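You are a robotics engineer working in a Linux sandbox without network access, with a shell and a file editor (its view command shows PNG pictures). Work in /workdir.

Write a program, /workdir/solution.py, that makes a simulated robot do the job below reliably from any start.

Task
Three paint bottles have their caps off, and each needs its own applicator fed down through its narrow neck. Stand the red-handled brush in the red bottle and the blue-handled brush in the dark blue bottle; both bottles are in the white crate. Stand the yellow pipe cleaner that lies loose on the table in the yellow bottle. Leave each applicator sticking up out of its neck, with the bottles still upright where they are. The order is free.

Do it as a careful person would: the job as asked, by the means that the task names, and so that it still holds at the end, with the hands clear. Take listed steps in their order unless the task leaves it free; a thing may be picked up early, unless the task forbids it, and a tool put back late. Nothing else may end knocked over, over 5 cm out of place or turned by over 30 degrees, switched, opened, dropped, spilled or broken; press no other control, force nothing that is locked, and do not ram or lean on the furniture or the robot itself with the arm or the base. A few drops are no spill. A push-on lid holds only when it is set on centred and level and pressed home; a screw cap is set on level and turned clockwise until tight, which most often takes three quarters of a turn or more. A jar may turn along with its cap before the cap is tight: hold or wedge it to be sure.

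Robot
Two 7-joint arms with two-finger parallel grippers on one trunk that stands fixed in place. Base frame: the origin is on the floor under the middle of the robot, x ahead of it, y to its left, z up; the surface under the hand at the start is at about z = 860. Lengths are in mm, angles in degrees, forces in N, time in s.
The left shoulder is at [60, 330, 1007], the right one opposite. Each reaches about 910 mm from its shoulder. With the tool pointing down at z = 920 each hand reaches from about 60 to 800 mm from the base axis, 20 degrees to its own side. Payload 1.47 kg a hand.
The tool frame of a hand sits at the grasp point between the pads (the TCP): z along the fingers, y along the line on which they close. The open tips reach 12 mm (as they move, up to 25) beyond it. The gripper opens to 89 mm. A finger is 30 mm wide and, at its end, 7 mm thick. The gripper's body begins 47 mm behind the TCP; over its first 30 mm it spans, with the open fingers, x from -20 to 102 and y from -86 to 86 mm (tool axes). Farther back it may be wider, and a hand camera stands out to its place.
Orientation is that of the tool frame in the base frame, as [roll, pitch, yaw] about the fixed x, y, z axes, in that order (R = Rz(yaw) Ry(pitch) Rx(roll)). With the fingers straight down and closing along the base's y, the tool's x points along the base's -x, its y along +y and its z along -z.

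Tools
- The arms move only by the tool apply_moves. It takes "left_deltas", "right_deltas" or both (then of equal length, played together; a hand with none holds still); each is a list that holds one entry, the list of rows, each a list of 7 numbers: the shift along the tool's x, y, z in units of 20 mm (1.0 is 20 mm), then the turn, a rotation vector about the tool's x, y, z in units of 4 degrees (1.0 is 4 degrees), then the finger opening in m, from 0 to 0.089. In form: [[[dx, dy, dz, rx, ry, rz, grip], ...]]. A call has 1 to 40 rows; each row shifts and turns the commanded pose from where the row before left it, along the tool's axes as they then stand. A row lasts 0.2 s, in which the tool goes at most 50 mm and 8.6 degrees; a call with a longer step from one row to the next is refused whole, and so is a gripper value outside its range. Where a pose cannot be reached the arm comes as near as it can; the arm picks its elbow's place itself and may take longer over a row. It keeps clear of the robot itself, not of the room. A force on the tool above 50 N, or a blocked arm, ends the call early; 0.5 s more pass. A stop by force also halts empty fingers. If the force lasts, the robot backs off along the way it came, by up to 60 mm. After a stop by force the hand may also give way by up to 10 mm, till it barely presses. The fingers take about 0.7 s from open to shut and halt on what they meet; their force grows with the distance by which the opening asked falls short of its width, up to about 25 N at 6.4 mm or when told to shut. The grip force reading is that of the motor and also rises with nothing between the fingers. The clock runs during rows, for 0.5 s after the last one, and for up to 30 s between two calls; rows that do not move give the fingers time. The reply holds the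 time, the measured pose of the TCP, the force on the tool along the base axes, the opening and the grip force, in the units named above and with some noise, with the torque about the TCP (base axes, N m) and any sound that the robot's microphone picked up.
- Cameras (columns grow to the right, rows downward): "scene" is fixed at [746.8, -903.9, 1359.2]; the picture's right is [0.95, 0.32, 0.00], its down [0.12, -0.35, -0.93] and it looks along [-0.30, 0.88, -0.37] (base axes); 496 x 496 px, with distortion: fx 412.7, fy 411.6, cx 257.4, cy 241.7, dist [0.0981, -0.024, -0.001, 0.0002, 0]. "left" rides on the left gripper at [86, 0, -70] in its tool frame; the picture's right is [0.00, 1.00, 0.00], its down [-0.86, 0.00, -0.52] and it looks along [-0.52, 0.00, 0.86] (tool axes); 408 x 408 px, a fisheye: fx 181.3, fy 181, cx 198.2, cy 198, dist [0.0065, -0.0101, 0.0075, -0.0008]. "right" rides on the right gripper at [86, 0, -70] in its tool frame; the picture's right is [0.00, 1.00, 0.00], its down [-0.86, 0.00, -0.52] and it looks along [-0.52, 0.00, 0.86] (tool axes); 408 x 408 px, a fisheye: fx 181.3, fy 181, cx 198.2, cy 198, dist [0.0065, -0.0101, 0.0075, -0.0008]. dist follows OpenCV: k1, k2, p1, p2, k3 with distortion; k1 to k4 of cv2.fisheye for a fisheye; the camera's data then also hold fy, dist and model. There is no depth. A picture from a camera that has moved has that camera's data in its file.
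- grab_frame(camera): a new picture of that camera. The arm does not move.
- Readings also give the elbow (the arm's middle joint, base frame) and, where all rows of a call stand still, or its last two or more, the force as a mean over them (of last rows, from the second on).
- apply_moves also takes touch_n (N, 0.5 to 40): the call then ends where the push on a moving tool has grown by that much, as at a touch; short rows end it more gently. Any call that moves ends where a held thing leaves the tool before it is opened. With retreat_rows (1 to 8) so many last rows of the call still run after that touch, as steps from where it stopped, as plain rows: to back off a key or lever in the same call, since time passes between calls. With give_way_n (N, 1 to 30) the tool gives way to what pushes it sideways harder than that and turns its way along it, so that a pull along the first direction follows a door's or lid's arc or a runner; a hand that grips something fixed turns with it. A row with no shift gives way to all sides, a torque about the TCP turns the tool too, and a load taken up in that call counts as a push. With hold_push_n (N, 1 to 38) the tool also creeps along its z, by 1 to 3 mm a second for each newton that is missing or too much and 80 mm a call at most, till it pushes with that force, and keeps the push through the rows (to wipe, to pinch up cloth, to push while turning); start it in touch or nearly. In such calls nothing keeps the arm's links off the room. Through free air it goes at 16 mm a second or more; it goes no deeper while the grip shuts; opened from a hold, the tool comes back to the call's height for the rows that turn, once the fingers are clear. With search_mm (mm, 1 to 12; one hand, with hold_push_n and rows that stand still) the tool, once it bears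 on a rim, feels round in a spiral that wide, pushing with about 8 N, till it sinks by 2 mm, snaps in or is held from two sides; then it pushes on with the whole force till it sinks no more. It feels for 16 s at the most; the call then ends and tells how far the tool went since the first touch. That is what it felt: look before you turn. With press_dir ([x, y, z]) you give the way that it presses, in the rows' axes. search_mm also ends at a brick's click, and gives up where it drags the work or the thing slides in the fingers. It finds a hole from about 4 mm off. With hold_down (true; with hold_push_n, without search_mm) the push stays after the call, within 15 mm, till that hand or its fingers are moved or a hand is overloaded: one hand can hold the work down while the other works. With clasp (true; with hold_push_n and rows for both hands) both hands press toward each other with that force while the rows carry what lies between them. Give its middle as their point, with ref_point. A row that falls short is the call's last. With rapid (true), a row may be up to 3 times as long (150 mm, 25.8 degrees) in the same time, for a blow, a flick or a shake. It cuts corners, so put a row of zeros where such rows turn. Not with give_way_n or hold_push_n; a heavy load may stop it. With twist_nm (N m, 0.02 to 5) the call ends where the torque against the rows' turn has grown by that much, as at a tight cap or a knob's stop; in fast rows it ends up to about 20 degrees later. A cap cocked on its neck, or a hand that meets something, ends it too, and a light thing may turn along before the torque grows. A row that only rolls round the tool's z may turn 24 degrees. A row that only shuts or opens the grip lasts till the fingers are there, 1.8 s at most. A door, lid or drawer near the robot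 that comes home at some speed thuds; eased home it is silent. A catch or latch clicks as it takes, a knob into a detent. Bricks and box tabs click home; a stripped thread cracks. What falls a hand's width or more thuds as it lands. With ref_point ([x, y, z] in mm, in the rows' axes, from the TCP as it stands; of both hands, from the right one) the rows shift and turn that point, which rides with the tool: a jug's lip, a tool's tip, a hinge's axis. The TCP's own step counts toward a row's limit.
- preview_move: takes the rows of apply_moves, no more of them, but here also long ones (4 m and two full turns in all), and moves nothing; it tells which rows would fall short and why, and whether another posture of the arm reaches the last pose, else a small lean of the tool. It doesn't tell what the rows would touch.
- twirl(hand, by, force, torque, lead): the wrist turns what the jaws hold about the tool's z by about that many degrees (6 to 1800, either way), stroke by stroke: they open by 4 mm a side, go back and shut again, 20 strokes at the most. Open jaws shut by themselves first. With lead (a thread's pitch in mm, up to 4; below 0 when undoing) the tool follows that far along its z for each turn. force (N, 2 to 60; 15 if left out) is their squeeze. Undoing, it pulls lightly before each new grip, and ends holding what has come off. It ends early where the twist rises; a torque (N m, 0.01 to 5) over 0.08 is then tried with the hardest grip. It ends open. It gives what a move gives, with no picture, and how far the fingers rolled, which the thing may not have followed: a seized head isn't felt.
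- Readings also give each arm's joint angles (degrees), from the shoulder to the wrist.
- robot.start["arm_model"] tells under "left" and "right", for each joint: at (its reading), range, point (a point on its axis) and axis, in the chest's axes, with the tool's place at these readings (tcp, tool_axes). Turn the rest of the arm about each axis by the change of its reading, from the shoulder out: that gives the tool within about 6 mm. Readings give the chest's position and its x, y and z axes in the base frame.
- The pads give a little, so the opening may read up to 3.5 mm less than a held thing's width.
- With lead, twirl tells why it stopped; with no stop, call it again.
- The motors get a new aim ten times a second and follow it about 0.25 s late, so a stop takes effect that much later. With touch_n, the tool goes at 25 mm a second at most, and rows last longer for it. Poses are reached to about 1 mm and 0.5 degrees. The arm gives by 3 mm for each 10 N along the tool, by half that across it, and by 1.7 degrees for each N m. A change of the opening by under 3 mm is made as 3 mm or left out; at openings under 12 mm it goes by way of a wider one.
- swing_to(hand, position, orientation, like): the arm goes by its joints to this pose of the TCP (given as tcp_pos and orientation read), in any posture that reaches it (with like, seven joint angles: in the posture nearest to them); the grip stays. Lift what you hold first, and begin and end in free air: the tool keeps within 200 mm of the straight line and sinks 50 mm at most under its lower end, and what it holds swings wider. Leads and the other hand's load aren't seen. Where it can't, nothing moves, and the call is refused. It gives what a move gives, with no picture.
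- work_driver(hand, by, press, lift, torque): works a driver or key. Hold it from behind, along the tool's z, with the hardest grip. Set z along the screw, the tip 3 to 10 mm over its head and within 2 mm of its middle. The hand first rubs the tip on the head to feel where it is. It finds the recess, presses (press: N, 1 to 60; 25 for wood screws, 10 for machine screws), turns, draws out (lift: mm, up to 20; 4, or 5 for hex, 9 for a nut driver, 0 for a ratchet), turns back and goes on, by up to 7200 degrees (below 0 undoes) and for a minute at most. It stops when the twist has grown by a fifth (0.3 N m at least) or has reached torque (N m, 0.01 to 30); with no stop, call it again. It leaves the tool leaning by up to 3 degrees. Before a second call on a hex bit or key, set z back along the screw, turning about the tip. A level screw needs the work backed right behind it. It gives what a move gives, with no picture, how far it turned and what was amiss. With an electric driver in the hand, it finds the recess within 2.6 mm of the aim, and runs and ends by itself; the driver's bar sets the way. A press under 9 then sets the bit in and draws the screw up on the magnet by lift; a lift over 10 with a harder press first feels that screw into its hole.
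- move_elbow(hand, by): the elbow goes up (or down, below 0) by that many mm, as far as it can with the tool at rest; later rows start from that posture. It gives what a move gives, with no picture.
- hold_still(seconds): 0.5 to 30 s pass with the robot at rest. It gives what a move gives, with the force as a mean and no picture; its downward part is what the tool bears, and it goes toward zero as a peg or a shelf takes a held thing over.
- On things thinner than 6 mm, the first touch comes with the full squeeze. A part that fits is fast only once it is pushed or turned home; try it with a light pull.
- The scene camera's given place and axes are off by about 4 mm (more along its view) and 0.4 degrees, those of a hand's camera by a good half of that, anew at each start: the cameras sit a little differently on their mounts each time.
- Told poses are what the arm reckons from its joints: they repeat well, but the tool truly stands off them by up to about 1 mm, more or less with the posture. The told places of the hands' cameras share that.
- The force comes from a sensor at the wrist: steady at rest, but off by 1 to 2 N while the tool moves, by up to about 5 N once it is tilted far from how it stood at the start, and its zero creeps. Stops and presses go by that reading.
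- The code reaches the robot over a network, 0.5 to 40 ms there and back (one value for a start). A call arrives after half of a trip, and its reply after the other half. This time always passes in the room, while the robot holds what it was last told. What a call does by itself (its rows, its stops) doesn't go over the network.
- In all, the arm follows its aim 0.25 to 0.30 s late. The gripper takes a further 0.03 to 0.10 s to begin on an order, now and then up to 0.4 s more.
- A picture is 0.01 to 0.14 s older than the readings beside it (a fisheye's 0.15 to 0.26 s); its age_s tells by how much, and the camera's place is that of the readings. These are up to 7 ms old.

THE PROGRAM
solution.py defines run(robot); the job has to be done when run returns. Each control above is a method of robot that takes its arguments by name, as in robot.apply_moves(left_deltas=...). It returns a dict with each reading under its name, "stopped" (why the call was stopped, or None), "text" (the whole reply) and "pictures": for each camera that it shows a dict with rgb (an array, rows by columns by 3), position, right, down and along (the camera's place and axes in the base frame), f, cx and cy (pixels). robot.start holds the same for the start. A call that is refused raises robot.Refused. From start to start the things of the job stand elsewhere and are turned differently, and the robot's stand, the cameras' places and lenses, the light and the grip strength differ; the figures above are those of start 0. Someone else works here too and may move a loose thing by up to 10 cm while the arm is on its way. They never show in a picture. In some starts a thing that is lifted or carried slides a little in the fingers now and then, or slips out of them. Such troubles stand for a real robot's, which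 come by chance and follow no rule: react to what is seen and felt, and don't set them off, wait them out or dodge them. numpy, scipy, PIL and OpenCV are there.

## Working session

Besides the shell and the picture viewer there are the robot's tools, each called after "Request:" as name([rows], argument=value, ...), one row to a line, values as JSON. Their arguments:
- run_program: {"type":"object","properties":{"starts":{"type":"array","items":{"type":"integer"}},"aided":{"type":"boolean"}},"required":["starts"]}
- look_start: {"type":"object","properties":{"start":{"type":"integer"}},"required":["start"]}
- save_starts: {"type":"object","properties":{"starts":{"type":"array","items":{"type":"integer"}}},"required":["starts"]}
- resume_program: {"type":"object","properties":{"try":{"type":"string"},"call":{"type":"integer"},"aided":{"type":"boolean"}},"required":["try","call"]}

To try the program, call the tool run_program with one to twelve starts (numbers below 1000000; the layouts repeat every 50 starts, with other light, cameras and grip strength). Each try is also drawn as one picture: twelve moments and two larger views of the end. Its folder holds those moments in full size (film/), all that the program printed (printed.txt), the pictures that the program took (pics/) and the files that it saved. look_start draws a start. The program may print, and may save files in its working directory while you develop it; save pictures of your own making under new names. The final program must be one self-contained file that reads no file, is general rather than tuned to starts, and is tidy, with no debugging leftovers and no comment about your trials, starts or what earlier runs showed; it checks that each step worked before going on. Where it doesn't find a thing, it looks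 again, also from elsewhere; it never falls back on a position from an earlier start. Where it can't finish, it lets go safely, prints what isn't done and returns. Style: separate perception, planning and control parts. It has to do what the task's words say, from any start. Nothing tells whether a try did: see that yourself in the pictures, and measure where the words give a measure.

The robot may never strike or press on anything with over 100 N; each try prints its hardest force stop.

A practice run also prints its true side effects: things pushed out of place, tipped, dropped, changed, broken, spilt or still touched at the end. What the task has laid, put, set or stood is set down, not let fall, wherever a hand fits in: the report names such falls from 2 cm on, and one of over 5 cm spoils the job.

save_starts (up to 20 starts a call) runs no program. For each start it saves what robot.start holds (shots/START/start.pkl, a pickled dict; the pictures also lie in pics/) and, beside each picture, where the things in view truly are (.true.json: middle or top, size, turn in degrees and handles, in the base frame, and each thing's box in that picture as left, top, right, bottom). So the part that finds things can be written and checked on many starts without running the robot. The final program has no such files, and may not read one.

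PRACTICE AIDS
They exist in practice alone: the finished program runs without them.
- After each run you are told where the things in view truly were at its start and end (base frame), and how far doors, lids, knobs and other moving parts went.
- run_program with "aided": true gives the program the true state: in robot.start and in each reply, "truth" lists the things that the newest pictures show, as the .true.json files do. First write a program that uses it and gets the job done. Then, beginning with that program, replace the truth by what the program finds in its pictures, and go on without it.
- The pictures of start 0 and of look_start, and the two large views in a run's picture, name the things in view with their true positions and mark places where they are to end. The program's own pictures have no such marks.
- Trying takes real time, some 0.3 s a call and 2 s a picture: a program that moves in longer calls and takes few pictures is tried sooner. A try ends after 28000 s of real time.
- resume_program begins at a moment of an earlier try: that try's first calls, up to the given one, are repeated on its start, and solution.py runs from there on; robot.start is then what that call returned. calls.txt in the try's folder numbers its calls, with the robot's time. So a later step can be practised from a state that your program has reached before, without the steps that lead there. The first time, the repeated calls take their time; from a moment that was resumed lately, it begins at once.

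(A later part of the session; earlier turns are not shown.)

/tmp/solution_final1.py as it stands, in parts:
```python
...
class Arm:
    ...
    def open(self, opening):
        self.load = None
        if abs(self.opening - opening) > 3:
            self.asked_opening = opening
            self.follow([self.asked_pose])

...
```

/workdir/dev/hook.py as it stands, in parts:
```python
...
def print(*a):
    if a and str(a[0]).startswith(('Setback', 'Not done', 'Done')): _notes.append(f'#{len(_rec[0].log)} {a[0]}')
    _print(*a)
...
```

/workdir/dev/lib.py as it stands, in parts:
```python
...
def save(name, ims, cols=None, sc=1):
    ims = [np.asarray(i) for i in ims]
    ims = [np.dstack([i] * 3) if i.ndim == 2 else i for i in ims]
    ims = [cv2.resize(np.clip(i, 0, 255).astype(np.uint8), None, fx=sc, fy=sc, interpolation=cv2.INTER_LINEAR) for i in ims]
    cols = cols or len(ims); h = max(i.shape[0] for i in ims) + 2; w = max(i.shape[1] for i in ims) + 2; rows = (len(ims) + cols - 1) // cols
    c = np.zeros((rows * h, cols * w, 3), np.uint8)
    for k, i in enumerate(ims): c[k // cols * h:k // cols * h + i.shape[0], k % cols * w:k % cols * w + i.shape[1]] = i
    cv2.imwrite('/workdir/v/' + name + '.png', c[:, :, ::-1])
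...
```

View /tmp/m45.png

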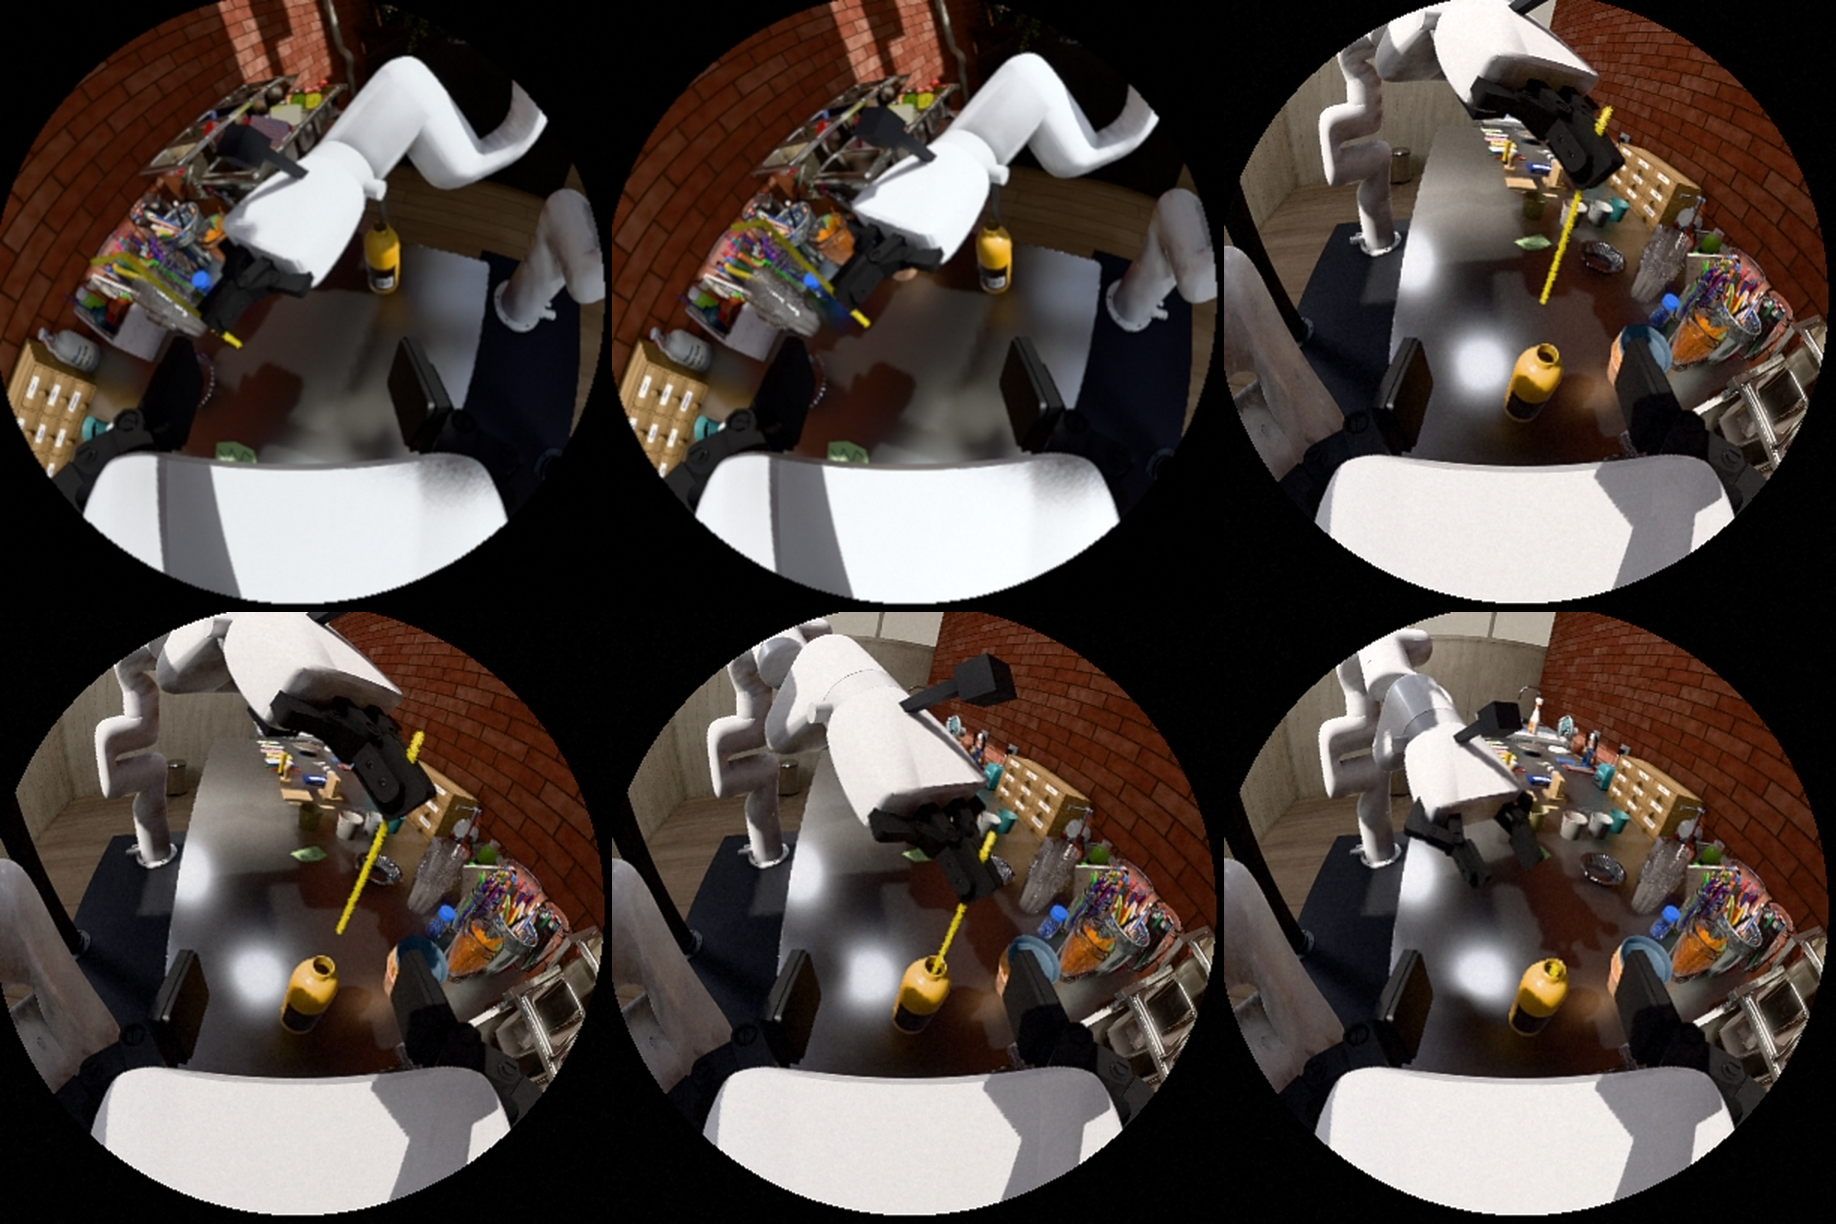

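```bash
cd /workdir; cat src/e_job.py
```

```text
# ============================================================== the job

WIDE_OPEN = 89.0
KINDS = (BLUE_BRUSH, RED_BRUSH, PIPE_CLEANER)  # the far bottle first, so that no brush is in the way

# Areas to search, as centre and reach, and sets of camera places that overlook them.
FRONT = ((400.0, 0.0), (270.0, 380.0))
BACK = ((820.0, 50.0), (170.0, 250.0))
FRONT_EYES = (((300, 160), (380, 220), (380, 100), (450, 160), (520, 160)),
              ((330, 150), (440, 300), (590, 250), (580, 110)))
BACK_EYES = (((720, 150), (770, 60), (720, -30)),
             ((780, 220), (820, 120), (800, 20), (740, -110)))


class Job:
    """Does the steps in turn and keeps track of where the things are."""

    def __init__(self, robot):
        readings = dict(robot.start)
        self.left, self.right = Arm(robot, "left", readings), Arm(robot, "right", readings)
        self.lying = {}  # sticks on the table, by kind
        self.standing = {}  # sticks in their bottles, by kind
        self.necks = {}  # centres of the rims, by colour
        self.measured = None  # the colour of the neck that is known exactly
        self.decoys = []  # places that looked like a neck only from afar
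        self.clutter = np.zeros((0, 4))

    # ---------------------------------------------------------- getting about

    def other(self, arm):
        return self.right if arm is self.left else self.left

    def freedom(self, arm, without=None, alone=False):
        """The arm among all that is known, but for one stick or bottle and, if alone, the other arm."""
        spheres = [POLE, self.clutter]
        spheres += [bottle_balls(neck) for colour, neck in self.necks.items() if colour != without]
        spheres += [stick.balls() for kind, stick in self.lying.items() if kind != without]
        spheres += [stick.balls() + [0, 0, 0, 10] for stick in self.standing.values()]
        other = self.other(arm)
        if not alone:
            spheres.append(other.chain.body_balls(other.joints))
        return Freedom(arm.chain, arm.joints, np.vstack(spheres), arm.asked_opening, arm.load)

    def reach(self, arm, plans):
        """Swings the arm to the best plan to which there is a clear way; returns that plan, or None."""
        freedom, other = self.freedom(arm), self.other(arm)
        if other.load:
            freedom = freedom.beside(other.held.balls())
        for plan in islice(plans, 25):
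            stops = replace(freedom, joints=arm.joints).route(plan.joints)
            if stops and all(map(arm.swing, stops[:-1])) and arm.swing(plan.joints, plan.pose):
                return plan
        return None

    def travel(self, arm, plans, purpose):
        """Like `reach`, where it has to work; returns the plan's label."""
        plan = self.reach(arm, plans)
        if plan is None:
            raise Setback(f"the {arm.side} arm has no clear way to {purpose}")
        return plan.label

    def park(self, arm):
        side = np.sign(arm.chain.shoulder[1])
        if side * arm.pose[1, 3] < 450:
            places = [(shift + lift, [330, side * (470 + shift), TABLE + 340 + lift])
                      for shift, lift in product((0, 80), (0, 60))]
            candidates = [(penalty, reaching(place, 20 * side, 75), (), None) for penalty, place in places]
            self.travel(arm, self.freedom(arm).plans(candidates), "rest")

    def get_clear(self):
        """After a setback: lifts whatever is low, straight out of where it is."""
        for arm in (self.left, self.right):
            if not arm.grips_something():
                arm.load = None
            bottom = min(hand_bottom(arm.pose, arm.opening), arm.held.tip[2] if arm.load else np.inf)
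            way = arm.held.axis if arm.load and arm.held.axis[2] > 0.8 else UP
            if bottom < SKYLINE + 15:
                arm.line(shifted(arm.pose, (SKYLINE + 25 - bottom) * way), 15)

    # ---------------------------------------------------------- finding things

    def survey(self, eyes):
        """Pictures of the front of the table, a list for each empty hand."""
        views = {arm: [] for arm in (self.left, self.right) if not arm.load}
        for (x, y), arm in product(eyes, views):
            arm.open(WIDE_OPEN)
            side = np.sign(arm.chain.shoulder[1])
            eye = np.array([x, side * y + 50, TABLE + 340])
            pose = with_camera_at(eye, reaching(eye, -20 * side, 75))
            if self.reach(arm, self.freedom(arm).plans([(0.0, pose, (), None)])):
                views[arm].append(arm.look())
        return [taken for taken in views.values() if taken]

    def search_table(self, enough):
        """Finds what lies on the table, the yellow bottle and what stands in the way, till `enough()`."""
        held = [arm.load.kind for arm in (self.left, self.right) if arm.load]
        views = []
        for eyes in FRONT_EYES:
            groups = self.survey(eyes)
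            views += sum(groups, [])
            if groups:
                self.lying = {kind: stick for kind in KINDS if kind not in (*self.standing, *held)
                              and (stick := find_lying(kind, views, *FRONT))}
                if self.measured != "yellow":
                    self.necks.update(find_necks(["yellow"], views, *FRONT, self.decoys))
                raised = np.vstack([find_clutter(group, *FRONT) for group in groups])
                self.clutter = columns(raised, self.necks.values())
            if enough():
                return

    def search_crate(self, arm, colour):
        views = []
        for eyes in BACK_EYES:
            for x, y in eyes:
                eye = np.array([x, y, TABLE + 370.0])
                if self.reach(arm, plan_look(self.freedom(arm), eye + [110, 0, -220], [(0.0, eye)], (35, 50))):
                    views.append(arm.look())
            if views:
                self.necks = {**find_necks(["blue", "red"], views, *BACK, self.decoys), **self.necks}
            if colour in self.necks:
                return

    def locate(self, kind):
        """Sees to it that the stick's place on the table is known."""
        if kind not in self.lying:
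            self.search_table(lambda: kind in self.lying and "yellow" in self.necks)
        if kind not in self.lying:
            raise Setback(f"the {kind.name} is not to be seen on the table")

    def measure_neck(self, colour):
        """Looks down the neck from close by, if it can with the hand that is going to feed it."""
        arm = self.right if self.left.load else self.left
        self.park(self.other(arm))
        arm.open(WIDE_OPEN)
        if colour == "yellow" and colour not in self.necks:
            self.search_table(lambda: colour in self.necks)
            self.park(self.other(arm))
        elif colour not in self.necks:
            self.search_crate(arm, colour)
        if colour not in self.necks:
            raise Setback(f"the {colour} bottle is not to be seen")
        neck, views = self.necks[colour], []
        back = azimuth(arm.chain.shoulder - neck)
        for offset in (55 * heading(back + 60), 55 * heading(back - 60), 5 * heading(back)):
            eyes = [(shift + lift, neck + offset + shift * heading(back) + (180 + lift) * UP)
                    for shift, lift in product((0, 20, 45), (0, 40))]
            if self.reach(arm, plan_look(self.freedom(arm), neck, eyes, (30, 45, 60))):
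                views.append(arm.look())
        exact = confirm_neck(colour, views, neck) if views else None
        if exact is None:
            self.decoys.append(self.necks.pop(colour))
            raise Setback(f"the {colour} bottle is not where it was seen")
        self.necks[colour], self.measured = exact, colour

    def measure_load(self, holder, watcher, pose, slide):
        """Moves the holder on to `pose` before the watcher's eye and corrects its load by what is seen.

        The stick may have slid by as much as `slide`.  Returns the two sightings.
        """
        first = watcher.look(), holder.pose
        holder.line(pose, 13)
        second = watcher.look(), holder.pose
        found = find_held(holder.load, [first, second], [second[0], first[0]], slide)
        if found is None:
            raise Setback(f"the {holder.load.kind.name} is not to be seen in the {holder.side} hand")
        holder.load = found
        return [first, second]

    # ---------------------------------------------------------- picking up

    def pinch(self, arm, kind, pose, sure):
        """Comes down on a lying stick, looking twice on the way; tells whether it is in the hand.

        If its place is `sure`, it may be hidden by glare in these two pictures.
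        """
        known, view = self.lying.pop(kind), arm.look()
        stick = find_lying(kind, [view], known.at(kind.length / 2), (130, 130))
        moved = not stick or min(stick.offset_from(known), stick.flipped().offset_from(known)) > kind.dyed_from + 20
        if moved and not sure:
            return False
        arm.open(PINCH_OPENING)
        blocked = arm.feel(between(arm.pose, shifted(pose, 30 * UP), 5.0), 4.0)
        stick = None if blocked else confirm_lying(known, arm.look()) or (known if sure else None)
        if stick and stick.axis @ known.axis < 0:
            self.lying[kind] = stick
        elif stick:
            pose = pinch_pose(stick, stick.place_of(pose[:3, 3]), np.sign(pose[:3, 0] @ stick.axis))
            arm.line(shifted(pose, 14 * UP), 12)
            near = shifted(pose, 3 * UP)
            arm.feel(between(arm.pose, near, 3.0) + between(near, shifted(pose, -3 * UP), 0.75))
            if arm.pose[2, 3] > near[2, 3] or not arm.grip(stick):
                arm.open(PINCH_OPENING)
        arm.line(rising(arm.pose))
        return arm.load is not None

    def lay_down(self, arm):
        kind = arm.load.kind
        self.park(self.other(arm))
        pose = self.travel(arm, plan_lay_down(self.freedom(arm)), f"lay the {kind.name} down")
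        near = shifted(pose, 15 * UP)
        arm.feel(between(arm.pose, near, 5.0) + between(near, pose, 1.5))
        if arm.pose[2, 3] > pose[2, 3] + 20:
            self.clutter = np.vstack([self.clutter, arm.held.balls()])
            raise Setback(f"something is in the way of laying the {kind.name} down")
        arm.open(PINCH_OPENING + 6)
        arm.line(rising(arm.pose))

    def pick_up(self, kind):
        """Ends with the stick in the right hand; one that lies awkwardly is first laid in the open."""
        _, lowest, highest = kind.pinch_at
        anywhere = np.arange(15, kind.length - 5, 8.0)
        last = None
        for _ in range(6):
            self.locate(kind)
            stick = self.lying[kind]
            for arm, places, margin in ((self.right, np.arange(lowest, highest + 1, 5.0), 6.0),
                                        (self.right, anywhere, 3.0), (self.left, anywhere, 3.0)):
                self.park(self.other(arm))
                arm.open(WIDE_OPEN)
                freedom = replace(self.freedom(arm, without=kind), opening=PINCH_OPENING)
                if plan := self.reach(arm, plan_pinch(freedom, stick, places, margin)):
                    break
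            else:
                del self.lying[kind]
                raise Setback(f"no hand can reach the {kind.name}")
            if self.pinch(arm, kind, plan.label, sure=last is not None and stick.offset_from(last) < 10):
                if places is not anywhere:
                    return
                self.lay_down(arm)
            last = stick
        raise Setback(f"the {kind.name} could not be picked up")

    # ---------------------------------------------------------- handing over

    def offer(self):
        """The right hand holds the stick upright at the station, and the left one sees how it sits."""
        giver, taker = self.right, self.left
        kind = giver.load.kind
        taker.open(WIDE_OPEN)
        for _ in range(3):
            self.park(taker)
            self.travel(giver, plan_offer(self.freedom(giver), self.freedom(taker, alone=True)), "offer its load")
            pose = backed_off(giver.pose, SIDESTEP)
            stick = giver.load.moved(backed_off(giver.pose, SIDESTEP / 2))
            freedom = self.freedom(taker).beside(stick.balls() + [0, 0, 0, SIDESTEP / 2])
            plans = plan_side_view(freedom, pose, stick.tip, stick.at(kind.length + 10))
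            self.travel(taker, plans, "see the offered stick")
            sightings = self.measure_load(giver, taker, pose, kind.dyed_from + 30)
            giver.load = right_way_round(giver.load, sightings)
            if not 5 < giver.load.place_of(FINGER_REACH * UP) < kind.hold_at - 40:
                self.lay_down(giver)
                raise Setback(f"the {kind.name} sits too far along in the right hand to be handed over")
            if angle_between(giver.held.axis, UP) < 12 and any(plan_take(self.freedom(taker), giver.held, giver.pose)):
                return
        raise Setback(f"the {kind.name} keeps turning in the right hand")

    def hand_over(self):
        giver, taker = self.right, self.left
        self.offer()
        taker.open(HOLD_OPENING)
        pose = self.travel(taker, plan_take(self.freedom(taker), giver.held, giver.pose), "take the stick")
        taker.line(backed_off(pose, 40), 15)
        taker.line(pose, 12)
        giver.check_load()
        stick = giver.held
        if not taker.grip(stick):
            taker.open(HOLD_OPENING)
            taker.line(backed_off(pose, 70))
            raise Setback(f"the left hand missed the {stick.kind.name}")
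        giver.open(HOLD_OPENING)
        giver.line(backed_off(giver.pose, 90))
        taker.check_load()

    # ---------------------------------------------------------- feeding

    def aim(self, colour):
        """Brings the tip over the neck; returns the feed and a picture of the empty neck."""
        feeder, watcher = self.left, self.right
        for _ in range(4):
            self.park(watcher)
            watcher.open(WIDE_OPEN)
            plans = plan_feed(self.freedom(feeder, without=colour), self.freedom(watcher, alone=True),
                              self.necks[colour])
            feed = self.travel(feeder, plans, f"reach the {colour} bottle")
            self.travel(watcher, plan_watch(self.freedom(watcher), self.freedom(feeder), feed), "watch the neck")
            expected = feeder.load
            views = [view for view, _ in self.measure_load(feeder, watcher, feed.pose(expected, -HOVER), 35)]
            if not is_in_place(colour, views, feed.neck):
                self.measured = None
                raise Setback(f"the {colour} bottle is no longer to be seen where it was")
            if feeder.load.offset_from(expected) < 18:
                feeder.line(feed.pose(feeder.load, -HOVER), 12)
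                return feed, views[0]
        raise Setback(f"the {feeder.load.kind.name} keeps moving in the left hand")

    def enter(self, feed, backdrop):
        """Puts the tip through the neck."""
        feeder, name = self.left, self.left.load.kind.name
        feeder.line(feed.pose(feeder.load, -20), 10)
        if feeder.feel(feed.path(feeder.load, -20, 30, 2.5)):
            self.measured = None
            raise Setback(f"the {name} met something at the neck")
        seen = find_held(feeder.load, [(self.right.look(), feeder.pose)], [backdrop])
        if seen and distance_to_axis(seen.moved(feeder.pose), feed.neck) > NECK_RADIUS:
            self.measured = None
            raise Setback(f"the {name} went past the neck")

    def lower(self, feed):
        """Goes down till the tip touches the floor or the fingers are just over the rim."""
        feeder, load = self.left, self.left.load
        too_deep = BOTTLE_DEPTH + 22
        last = min(deepest_feed(load), too_deep)
        slow = min(last, BOTTLE_DEPTH) - 12
        touched = feeder.feel(feed.path(load, 30, slow, 5.0) + feed.path(load, slow, last, 1.0))
        depth = feeder.held.place_of(feed.neck)
        if depth < slow - 5 or (not touched and last == too_deep):
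            raise Setback(f"the {load.kind.name} found no floor where it should, at a depth of {depth:.0f} mm")
        if touched:
            feeder.line(shifted(feeder.pose, 1.5 * UP))

    def feed(self, kind):
        feeder, watcher = self.left, self.right
        feed, backdrop = self.aim(kind.colour)
        if deepest_feed(feeder.load) < kind.least_depth or feeder.opening > feeder.gripped_at + 1.5:
            self.lay_down(feeder)
            raise Setback(f"the {kind.name} sits badly in the left hand")
        self.enter(feed, backdrop)
        self.lower(feed)
        self.standing[kind] = feeder.held
        feeder.open(55.0)
        feeder.line(backed_off(feeder.pose, 90), 15)
        if not is_standing(kind, feed.neck, watcher.look(), backdrop):
            self.park(feeder)
            if not is_standing(kind, feed.neck, watcher.look(), backdrop):
                self.clutter = np.vstack([self.clutter, self.standing.pop(kind).balls()])
                raise Setback(f"the {kind.name} is not to be seen in the neck")

    # ---------------------------------------------------------- all of it

    def stand(self, kind):
        """Carries on with one applicator from wherever it is now."""
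        self.get_clear()
        if not (self.left.load or self.right.load):
            self.locate(kind)
        if self.measured != kind.colour:
            self.measure_neck(kind.colour)
        if not (self.left.load or self.right.load):
            self.pick_up(kind)
        if not self.left.load:
            self.hand_over()
        self.feed(kind)

    def let_go(self):
        """Lays down whatever is still in a hand."""
        self.get_clear()
        for arm in (self.left, self.right):
            if arm.load:
                self.lay_down(arm)

    def rest(self):
        self.get_clear()
        for arm in (self.right, self.left):
            self.park(arm)


def persist(step, tries):
    """Runs a step till it works, at most so many times."""
    for _ in range(tries):
        try:
            return step()
        except Setback as setback:
            print(f"Setback: {setback}.")


def run(robot):
    job = Job(robot)
    for kind in KINDS:
        for _ in range(2):
            if kind not in job.standing:
                persist(lambda: job.stand(kind), 4)
                persist(job.let_go, 3)
    persist(job.rest, 3)
    missing = [kind for kind in KINDS if kind not in job.standing]
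    for kind in missing:
        print(f"Not done: the {kind.name} does not stand in the {kind.colour} bottle.")
    if not missing:
        print("Done: all three applicators stand in their bottles.")
```

```bash
cd /workdir; grep -n "PIPE_CLEANER\|BOTTLE_DEPTH\|NECK_RADIUS\|least_depth\|NECK_HEIGHT\|def deepest_feed" -A1 src/a_geometry.py src/b_perception.py src/c_planning.py | head -90; python3 -c "
from PIL import Image
import glob,os
W=Image.new('RGB',(408*5,408*2))
for i,s in enumerate(range(40,50)):
    f=sorted(glob.glob(f'runs/019_start{s}/pics/*_right.png'))[-1]
    W.paste(Image.open(f).convert('RGB'),((i%5)*408,(i//5)*408))
W.save('/tmp/last.png')
im=Image.open('runs/019_start45/pics/192_right.png').convert('RGB').crop((180,210,250,300)).resize((700,900),Image.LANCZOS)
im2=Image.open('runs/019_start45/film/11_278s.png').convert('RGB'); print(im2.size)
s=im2.size[0]/400
im2=im2.crop((int(225*s),int(150*s),int(270*s),int(215*s))).resize((623,900),Image.LANCZOS)
W=Image.new('RGB',(1323,900)); W.paste(im,(0,0)); W.paste(im2,(700,0)); W.save('/tmp/z45.png')
"
```

```text
src/a_geometry.py:25:BOTTLE_DEPTH = 143.0  # from the rim to the floor inside
src/a_geometry.py-26-BOTTLE_RADIUS = 26.0
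src/a_geometry.py:27:NECK_RADIUS = 10.5
src/a_geometry.py-28-CRATE_FLOOR = TABLE + 7.0
--
src/a_geometry.py:141:    least_depth: float  # of the tip in the bottle before it may be let go
src/a_geometry.py-142-    hook: tuple = None  # how far the bent upper end goes on, and how far to the side
--
src/a_geometry.py:151:PIPE_CLEANER = Kind("pipe cleaner", "yellow", 151.0, ((0, 151), (2.7, 2.7)), 0.0, (62.0, 17.0, 82.0), 131.0,
src/a_geometry.py:152:                    least_depth=98.0, hook=(11.5, 17.0))  # the paint bears it from about that depth on
src/a_geometry.py-153-
--
src/b_perception.py:288:    heights = np.arange(2.0, min(kind.length + (kind.hook[0] if kind.hook else 0) - BOTTLE_DEPTH, 45.0))
src/b_perception.py-289-    side = unit(np.cross(UP, view.eye - neck))
--
src/b_perception.py:310:    rim, outward_x, outward_y = ring(NECK_RADIUS, max(0.7, 0.6 * step), step)
src/b_perception.py-311-    shoulders, surround = ring(19.5, 2.5, step)[0], ring(34.0, 2.5, step)[0]
--
src/c_planning.py:401:        return [self.pose(load, -HOVER)] + self.path(load, -HOVER, min(deepest_feed(load), BOTTLE_DEPTH), step)
src/c_planning.py-402-
--
src/c_planning.py:407:def deepest_feed(load):
src/c_planning.py-408-    """How deep the tip can go with the fingers still clear of the rim."""
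(640, 400)
```

View /tmp/last.png

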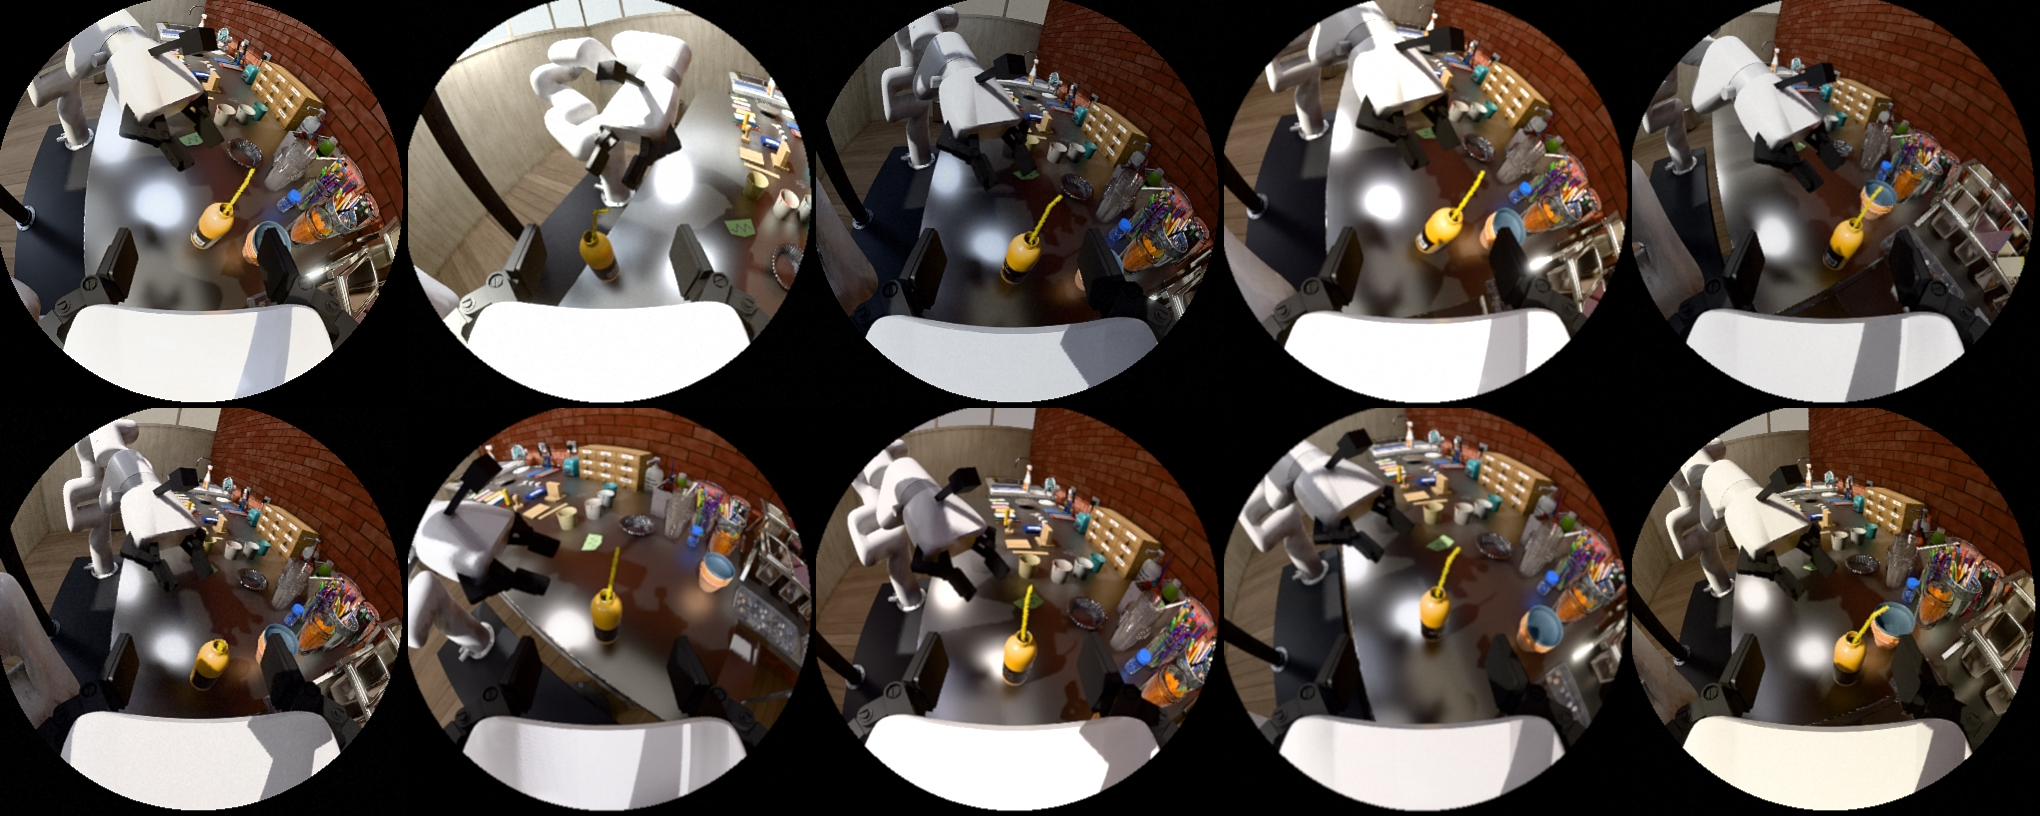

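View /tmp/z45.png

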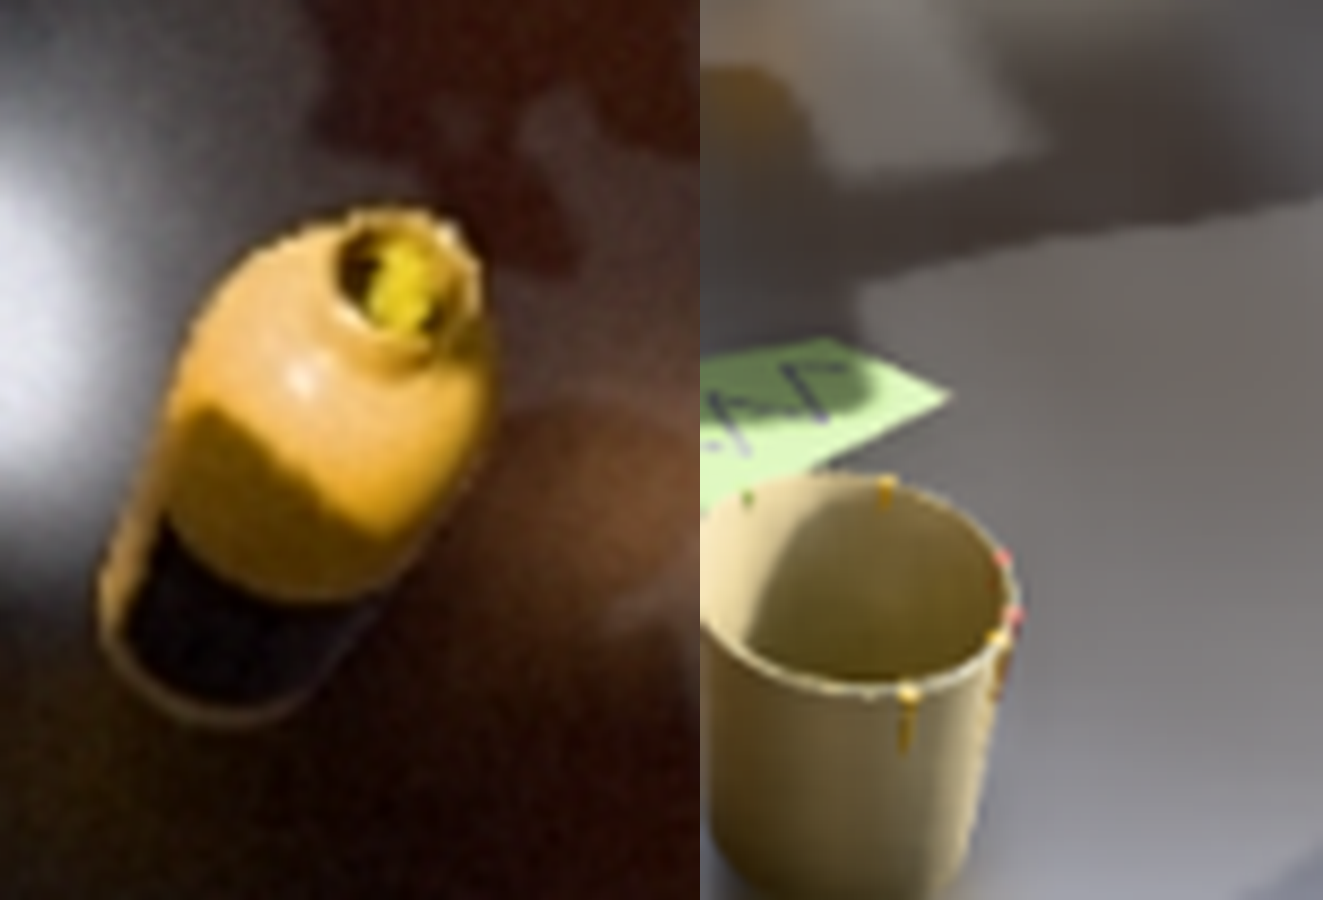

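```bash
cd /workdir; python3 -c "
from PIL import Image
im2=Image.open('runs/019_start45/film/11_278s.png').convert('RGB')
a=im2.crop((340,150,395,225)).resize((660,900),Image.LANCZOS)
im2=Image.open('runs/019_start44/film/'+sorted(__import__('os').listdir('runs/019_start44/film'))[-1]).convert('RGB')
W=Image.new('RGB',(660+1440,900)); W.paste(a,(0,0)); W.paste(im2.resize((1440,900)),(660,0)); W.save('/tmp/z45.png')
"; cat dev/lib.py; cat dev/events.py; cat build.sh; ls runs | tr '\n' ' '
```

```text
import glob, pickle, sys, numpy as np
src = ''.join(open(f).read() for f in sorted(glob.glob('/workdir/src/*.py')))
open('/tmp/srcall.py','w').write(src)
sys.path.insert(0,'/tmp')
import importlib, srcall
from srcall import *
np.set_printoptions(precision=1, suppress=True, linewidth=170)
def load(run):
    return pickle.load(open(glob.glob(f'/workdir/runs/{run}*/log.pkl'.replace('/.*', ''))[0], 'rb'))
def pose_of(r, side):
    return make_pose(r[side + '_tcp_pos'], Rotation.from_euler('xyz', r[side + '_orientation'], degrees=True).as_matrix())
def view_of(log, n, err=np.zeros(3)):
    e = log[n - 1]; side = e[1]['camera']
    r = [x[2] for x in log[:n] if isinstance(x[2], dict) and side + '_tcp_pos' in x[2]][-1]
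    return View(e[2]['pictures'][side], pose_of(r, side), r[side + '_opening'], err)
def save(name, ims, cols=None, sc=1):
    ims = [np.asarray(i) for i in ims]
    ims = [np.dstack([i] * 3) if i.ndim == 2 else i for i in ims]
    ims = [cv2.resize(np.clip(i, 0, 255).astype(np.uint8), None, fx=sc, fy=sc, interpolation=cv2.INTER_LINEAR) for i in ims]
    cols = cols or len(ims); h = max(i.shape[0] for i in ims) + 2; w = max(i.shape[1] for i in ims) + 2; rows = (len(ims) + cols - 1) // cols
    c = np.zeros((rows * h, cols * w, 3), np.uint8)
    for k, i in enumerate(ims): c[k // cols * h:k // cols * h + i.shape[0], k % cols * w:k % cols * w + i.shape[1]] = i
    cv2.imwrite('/workdir/v/' + name + '.png', c[:, :, ::-1])
def readings_at(log, n):
    return [x[2] for x in log[:n] if isinstance(x[2], dict) and 'left_tcp_pos' in x[2]][-1]
class Run:
    def __init__(s, run):
        s.start, s.log = load(run); s.err = {}
        for n, e in enumerate(s.log, 1):
            if e[0] == 'grab_frame' and e[1]['camera'] not in s.err: s.err[e[1]['camera']] = find_mount_error(view_of(s.log, n))
    def view(s, n): return view_of(s.log, n, s.err[s.log[n - 1][1]['camera']])
    def pose(s, n, side): return pose_of(readings_at(s.log, n), side)
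    def truth(s, n, name=None): return [t for t in s.log[n - 1][2].get('truth', []) if name in (None, t['name'])]
    def pics(s, who): return [n for n, e in enumerate(s.log, 1) if e[0] == 'grab_frame' and who in '/'.join(e[3])]
KIND = {k.name: k for k in KINDS}
def thaw(R, x):
    if isinstance(x, tuple) and x and isinstance(x[0], str) and x[0][0] == '@':
        if x[0] == '@view': return R.view(x[1])
        if x[0] == '@kind': return KIND[x[1]]
        if x[0] == '@stick': return Stick(KIND[x[1]], *x[2:])
        if x[0] == '@match': return Match(x[1], thaw(R, x[2]))
    if isinstance(x, list): return [thaw(R, y) for y in x]
    return x
def seen_of(run): return pickle.load(open(glob.glob(f'/workdir/runs/{run}*/seen.pkl'.replace('/.*', ''))[0], 'rb'))
def truth_near(R, n, name, near):
    ts = [t for k in (n, n - 1) for t in R.truth(k, name)][:None if not R.truth(n, name) else len(R.truth(n, name))]
    return min(ts, key=lambda t: np.linalg.norm(np.array(t.get('centre', t.get('top'))) - near), default=None)
def stick_error(R, n, st):
    """along, across, yaw error of a stick in the base frame"""
    c = st.at(83.5) + 9 * st.bend if st.kind.hook else st.at(112.5)
    t = truth_near(R, n, 'pipe cleaner' if st.kind.hook else 'art brush', c)
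    if t is None: return None
    d = c - t['centre']; a = d @ st.axis
    if abs(st.axis[2]) < .3: e = ((azimuth(st.axis) - t['yaw']) % 360 - 180) if not st.kind.hook else np.nan
    else: e = (azimuth(st.bend) - t["yaw"] - 78 + 180) % 360 - 180 if st.kind.hook else np.nan
    tilt = angle_between(st.axis, UP) - (t['tilt'] if st.kind.hook else 90 - t['tilt'])
    return a, np.linalg.norm(d - a * st.axis), e, tilt
def neck_truth(R, n, colour):
    for k in range(n, 0, -1):
        if isinstance(R.log[k - 1][2], dict) and (t := R.truth(k, 'paint ' + colour)): return np.array(t[0]['top']) + 142 * UP
"""Jumps of things that no hand held, and slides in the fingers."""
import sys,os; sys.path.insert(0,'/workdir/dev')
from lib import *
for d in [d for a in sys.argv[1:] for d in sorted(glob.glob(f'/workdir/runs/{a}*'))]:
    start,log=pickle.load(open(d+'/log.pkl','rb')); last={}; r=start; out=[]
    for n,e in enumerate(log,1):
        if not isinstance(e[2],dict): continue
        if 'left_tcp_pos' in e[2]: r=e[2]
        for t in e[2].get('truth',[]):
            if t['name'] not in ('art brush','pipe cleaner','paint yellow','paint red','paint blue','paint bowl','mixing pot','scribbled scrap','foil dish'): continue
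            c=np.array(t.get('centre',t.get('top'))); key=t['name']
            if key=='pipe cleaner' and c[0]>700: continue
            if key=='paint bowl' and abs(c[2]-918)>2: continue
            if key=='art brush':
                ts=[x for x in e[2]['truth'] if x['name']==key]
                if len(ts)<2: continue
                key+=str([x is t for x in ts].index(True))
            hands={h:transform(np.linalg.inv(pose_of(r,h)),c) for h in ('left','right') if 0.7<r[h+'_opening']<14 and np.linalg.norm(c-r[h+'_tcp_pos'])<130}
            if key in last:
                c0,h0,n0=last[key]; common=set(hands)&set(h0)
                if common:
                    h=common.pop(); dd=hands[h]-h0[h]
                    if np.linalg.norm(dd)>4: out.append(f"  #{n} {'/'.join(e[3][4:])[:45]} {key} SLID in {h} by {dd}")
                elif not hands and np.linalg.norm(c-c0)>6 and not (c[2]>940 and 'feed' in e[3]+log[n0-1][3]):
                    out.append(f"  #{n0}-{n} {'/'.join(e[3][4:])[:45]} {key} {'FELL' if h0 else 'MOVED'} {c0} -> {c} yaw {t['yaw']} R{r['right_tcp_pos']}")
            last[key]=c,hands,n
    print(os.path.basename(d)); out and print('\n'.join(out))
#!/bin/sh
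cd /workdir
if [ "$1" = final ]; then cat src/*.py > solution.py; else cat src/*.py dev/hook.py > solution.py; fi
003_start2 004_start2 005_start2 006_start2 007_start2 008_start2 009_start2 010_start2 011_start2 012_start0 012_start1 012_start3 012_start4 012_start5 012_start6 013_start10 013_start11 013_start12 013_start13 013_start14 013_start15 013_start16 013_start17 013_start18 013_start7 013_start8 013_start9 014_start10 014_start16 014_start19 014_start20 014_start21 014_start22 014_start23 014_start24 014_start25 014_start26 014_start27 014_start36 015_start10 015_start16 016_start19 016_start20 016_start21 016_start22 016_start23 016_start24 016_start25 016_start26 016_start27 016_start28 016_start29 016_start36 017_start26 017_start30 017_start31 017_start32 017_start33 017_start34 017_start35 017_start37 017_start38 017_start39 018_start50 018_start52 018_start53 018_start56 018_start57 018_start60 018_start66 018_start86 019_start40 019_start41 019_start42 019_start43 019_start44 019_start45 019_start46 019_start47 019_start48 019_start49 
```

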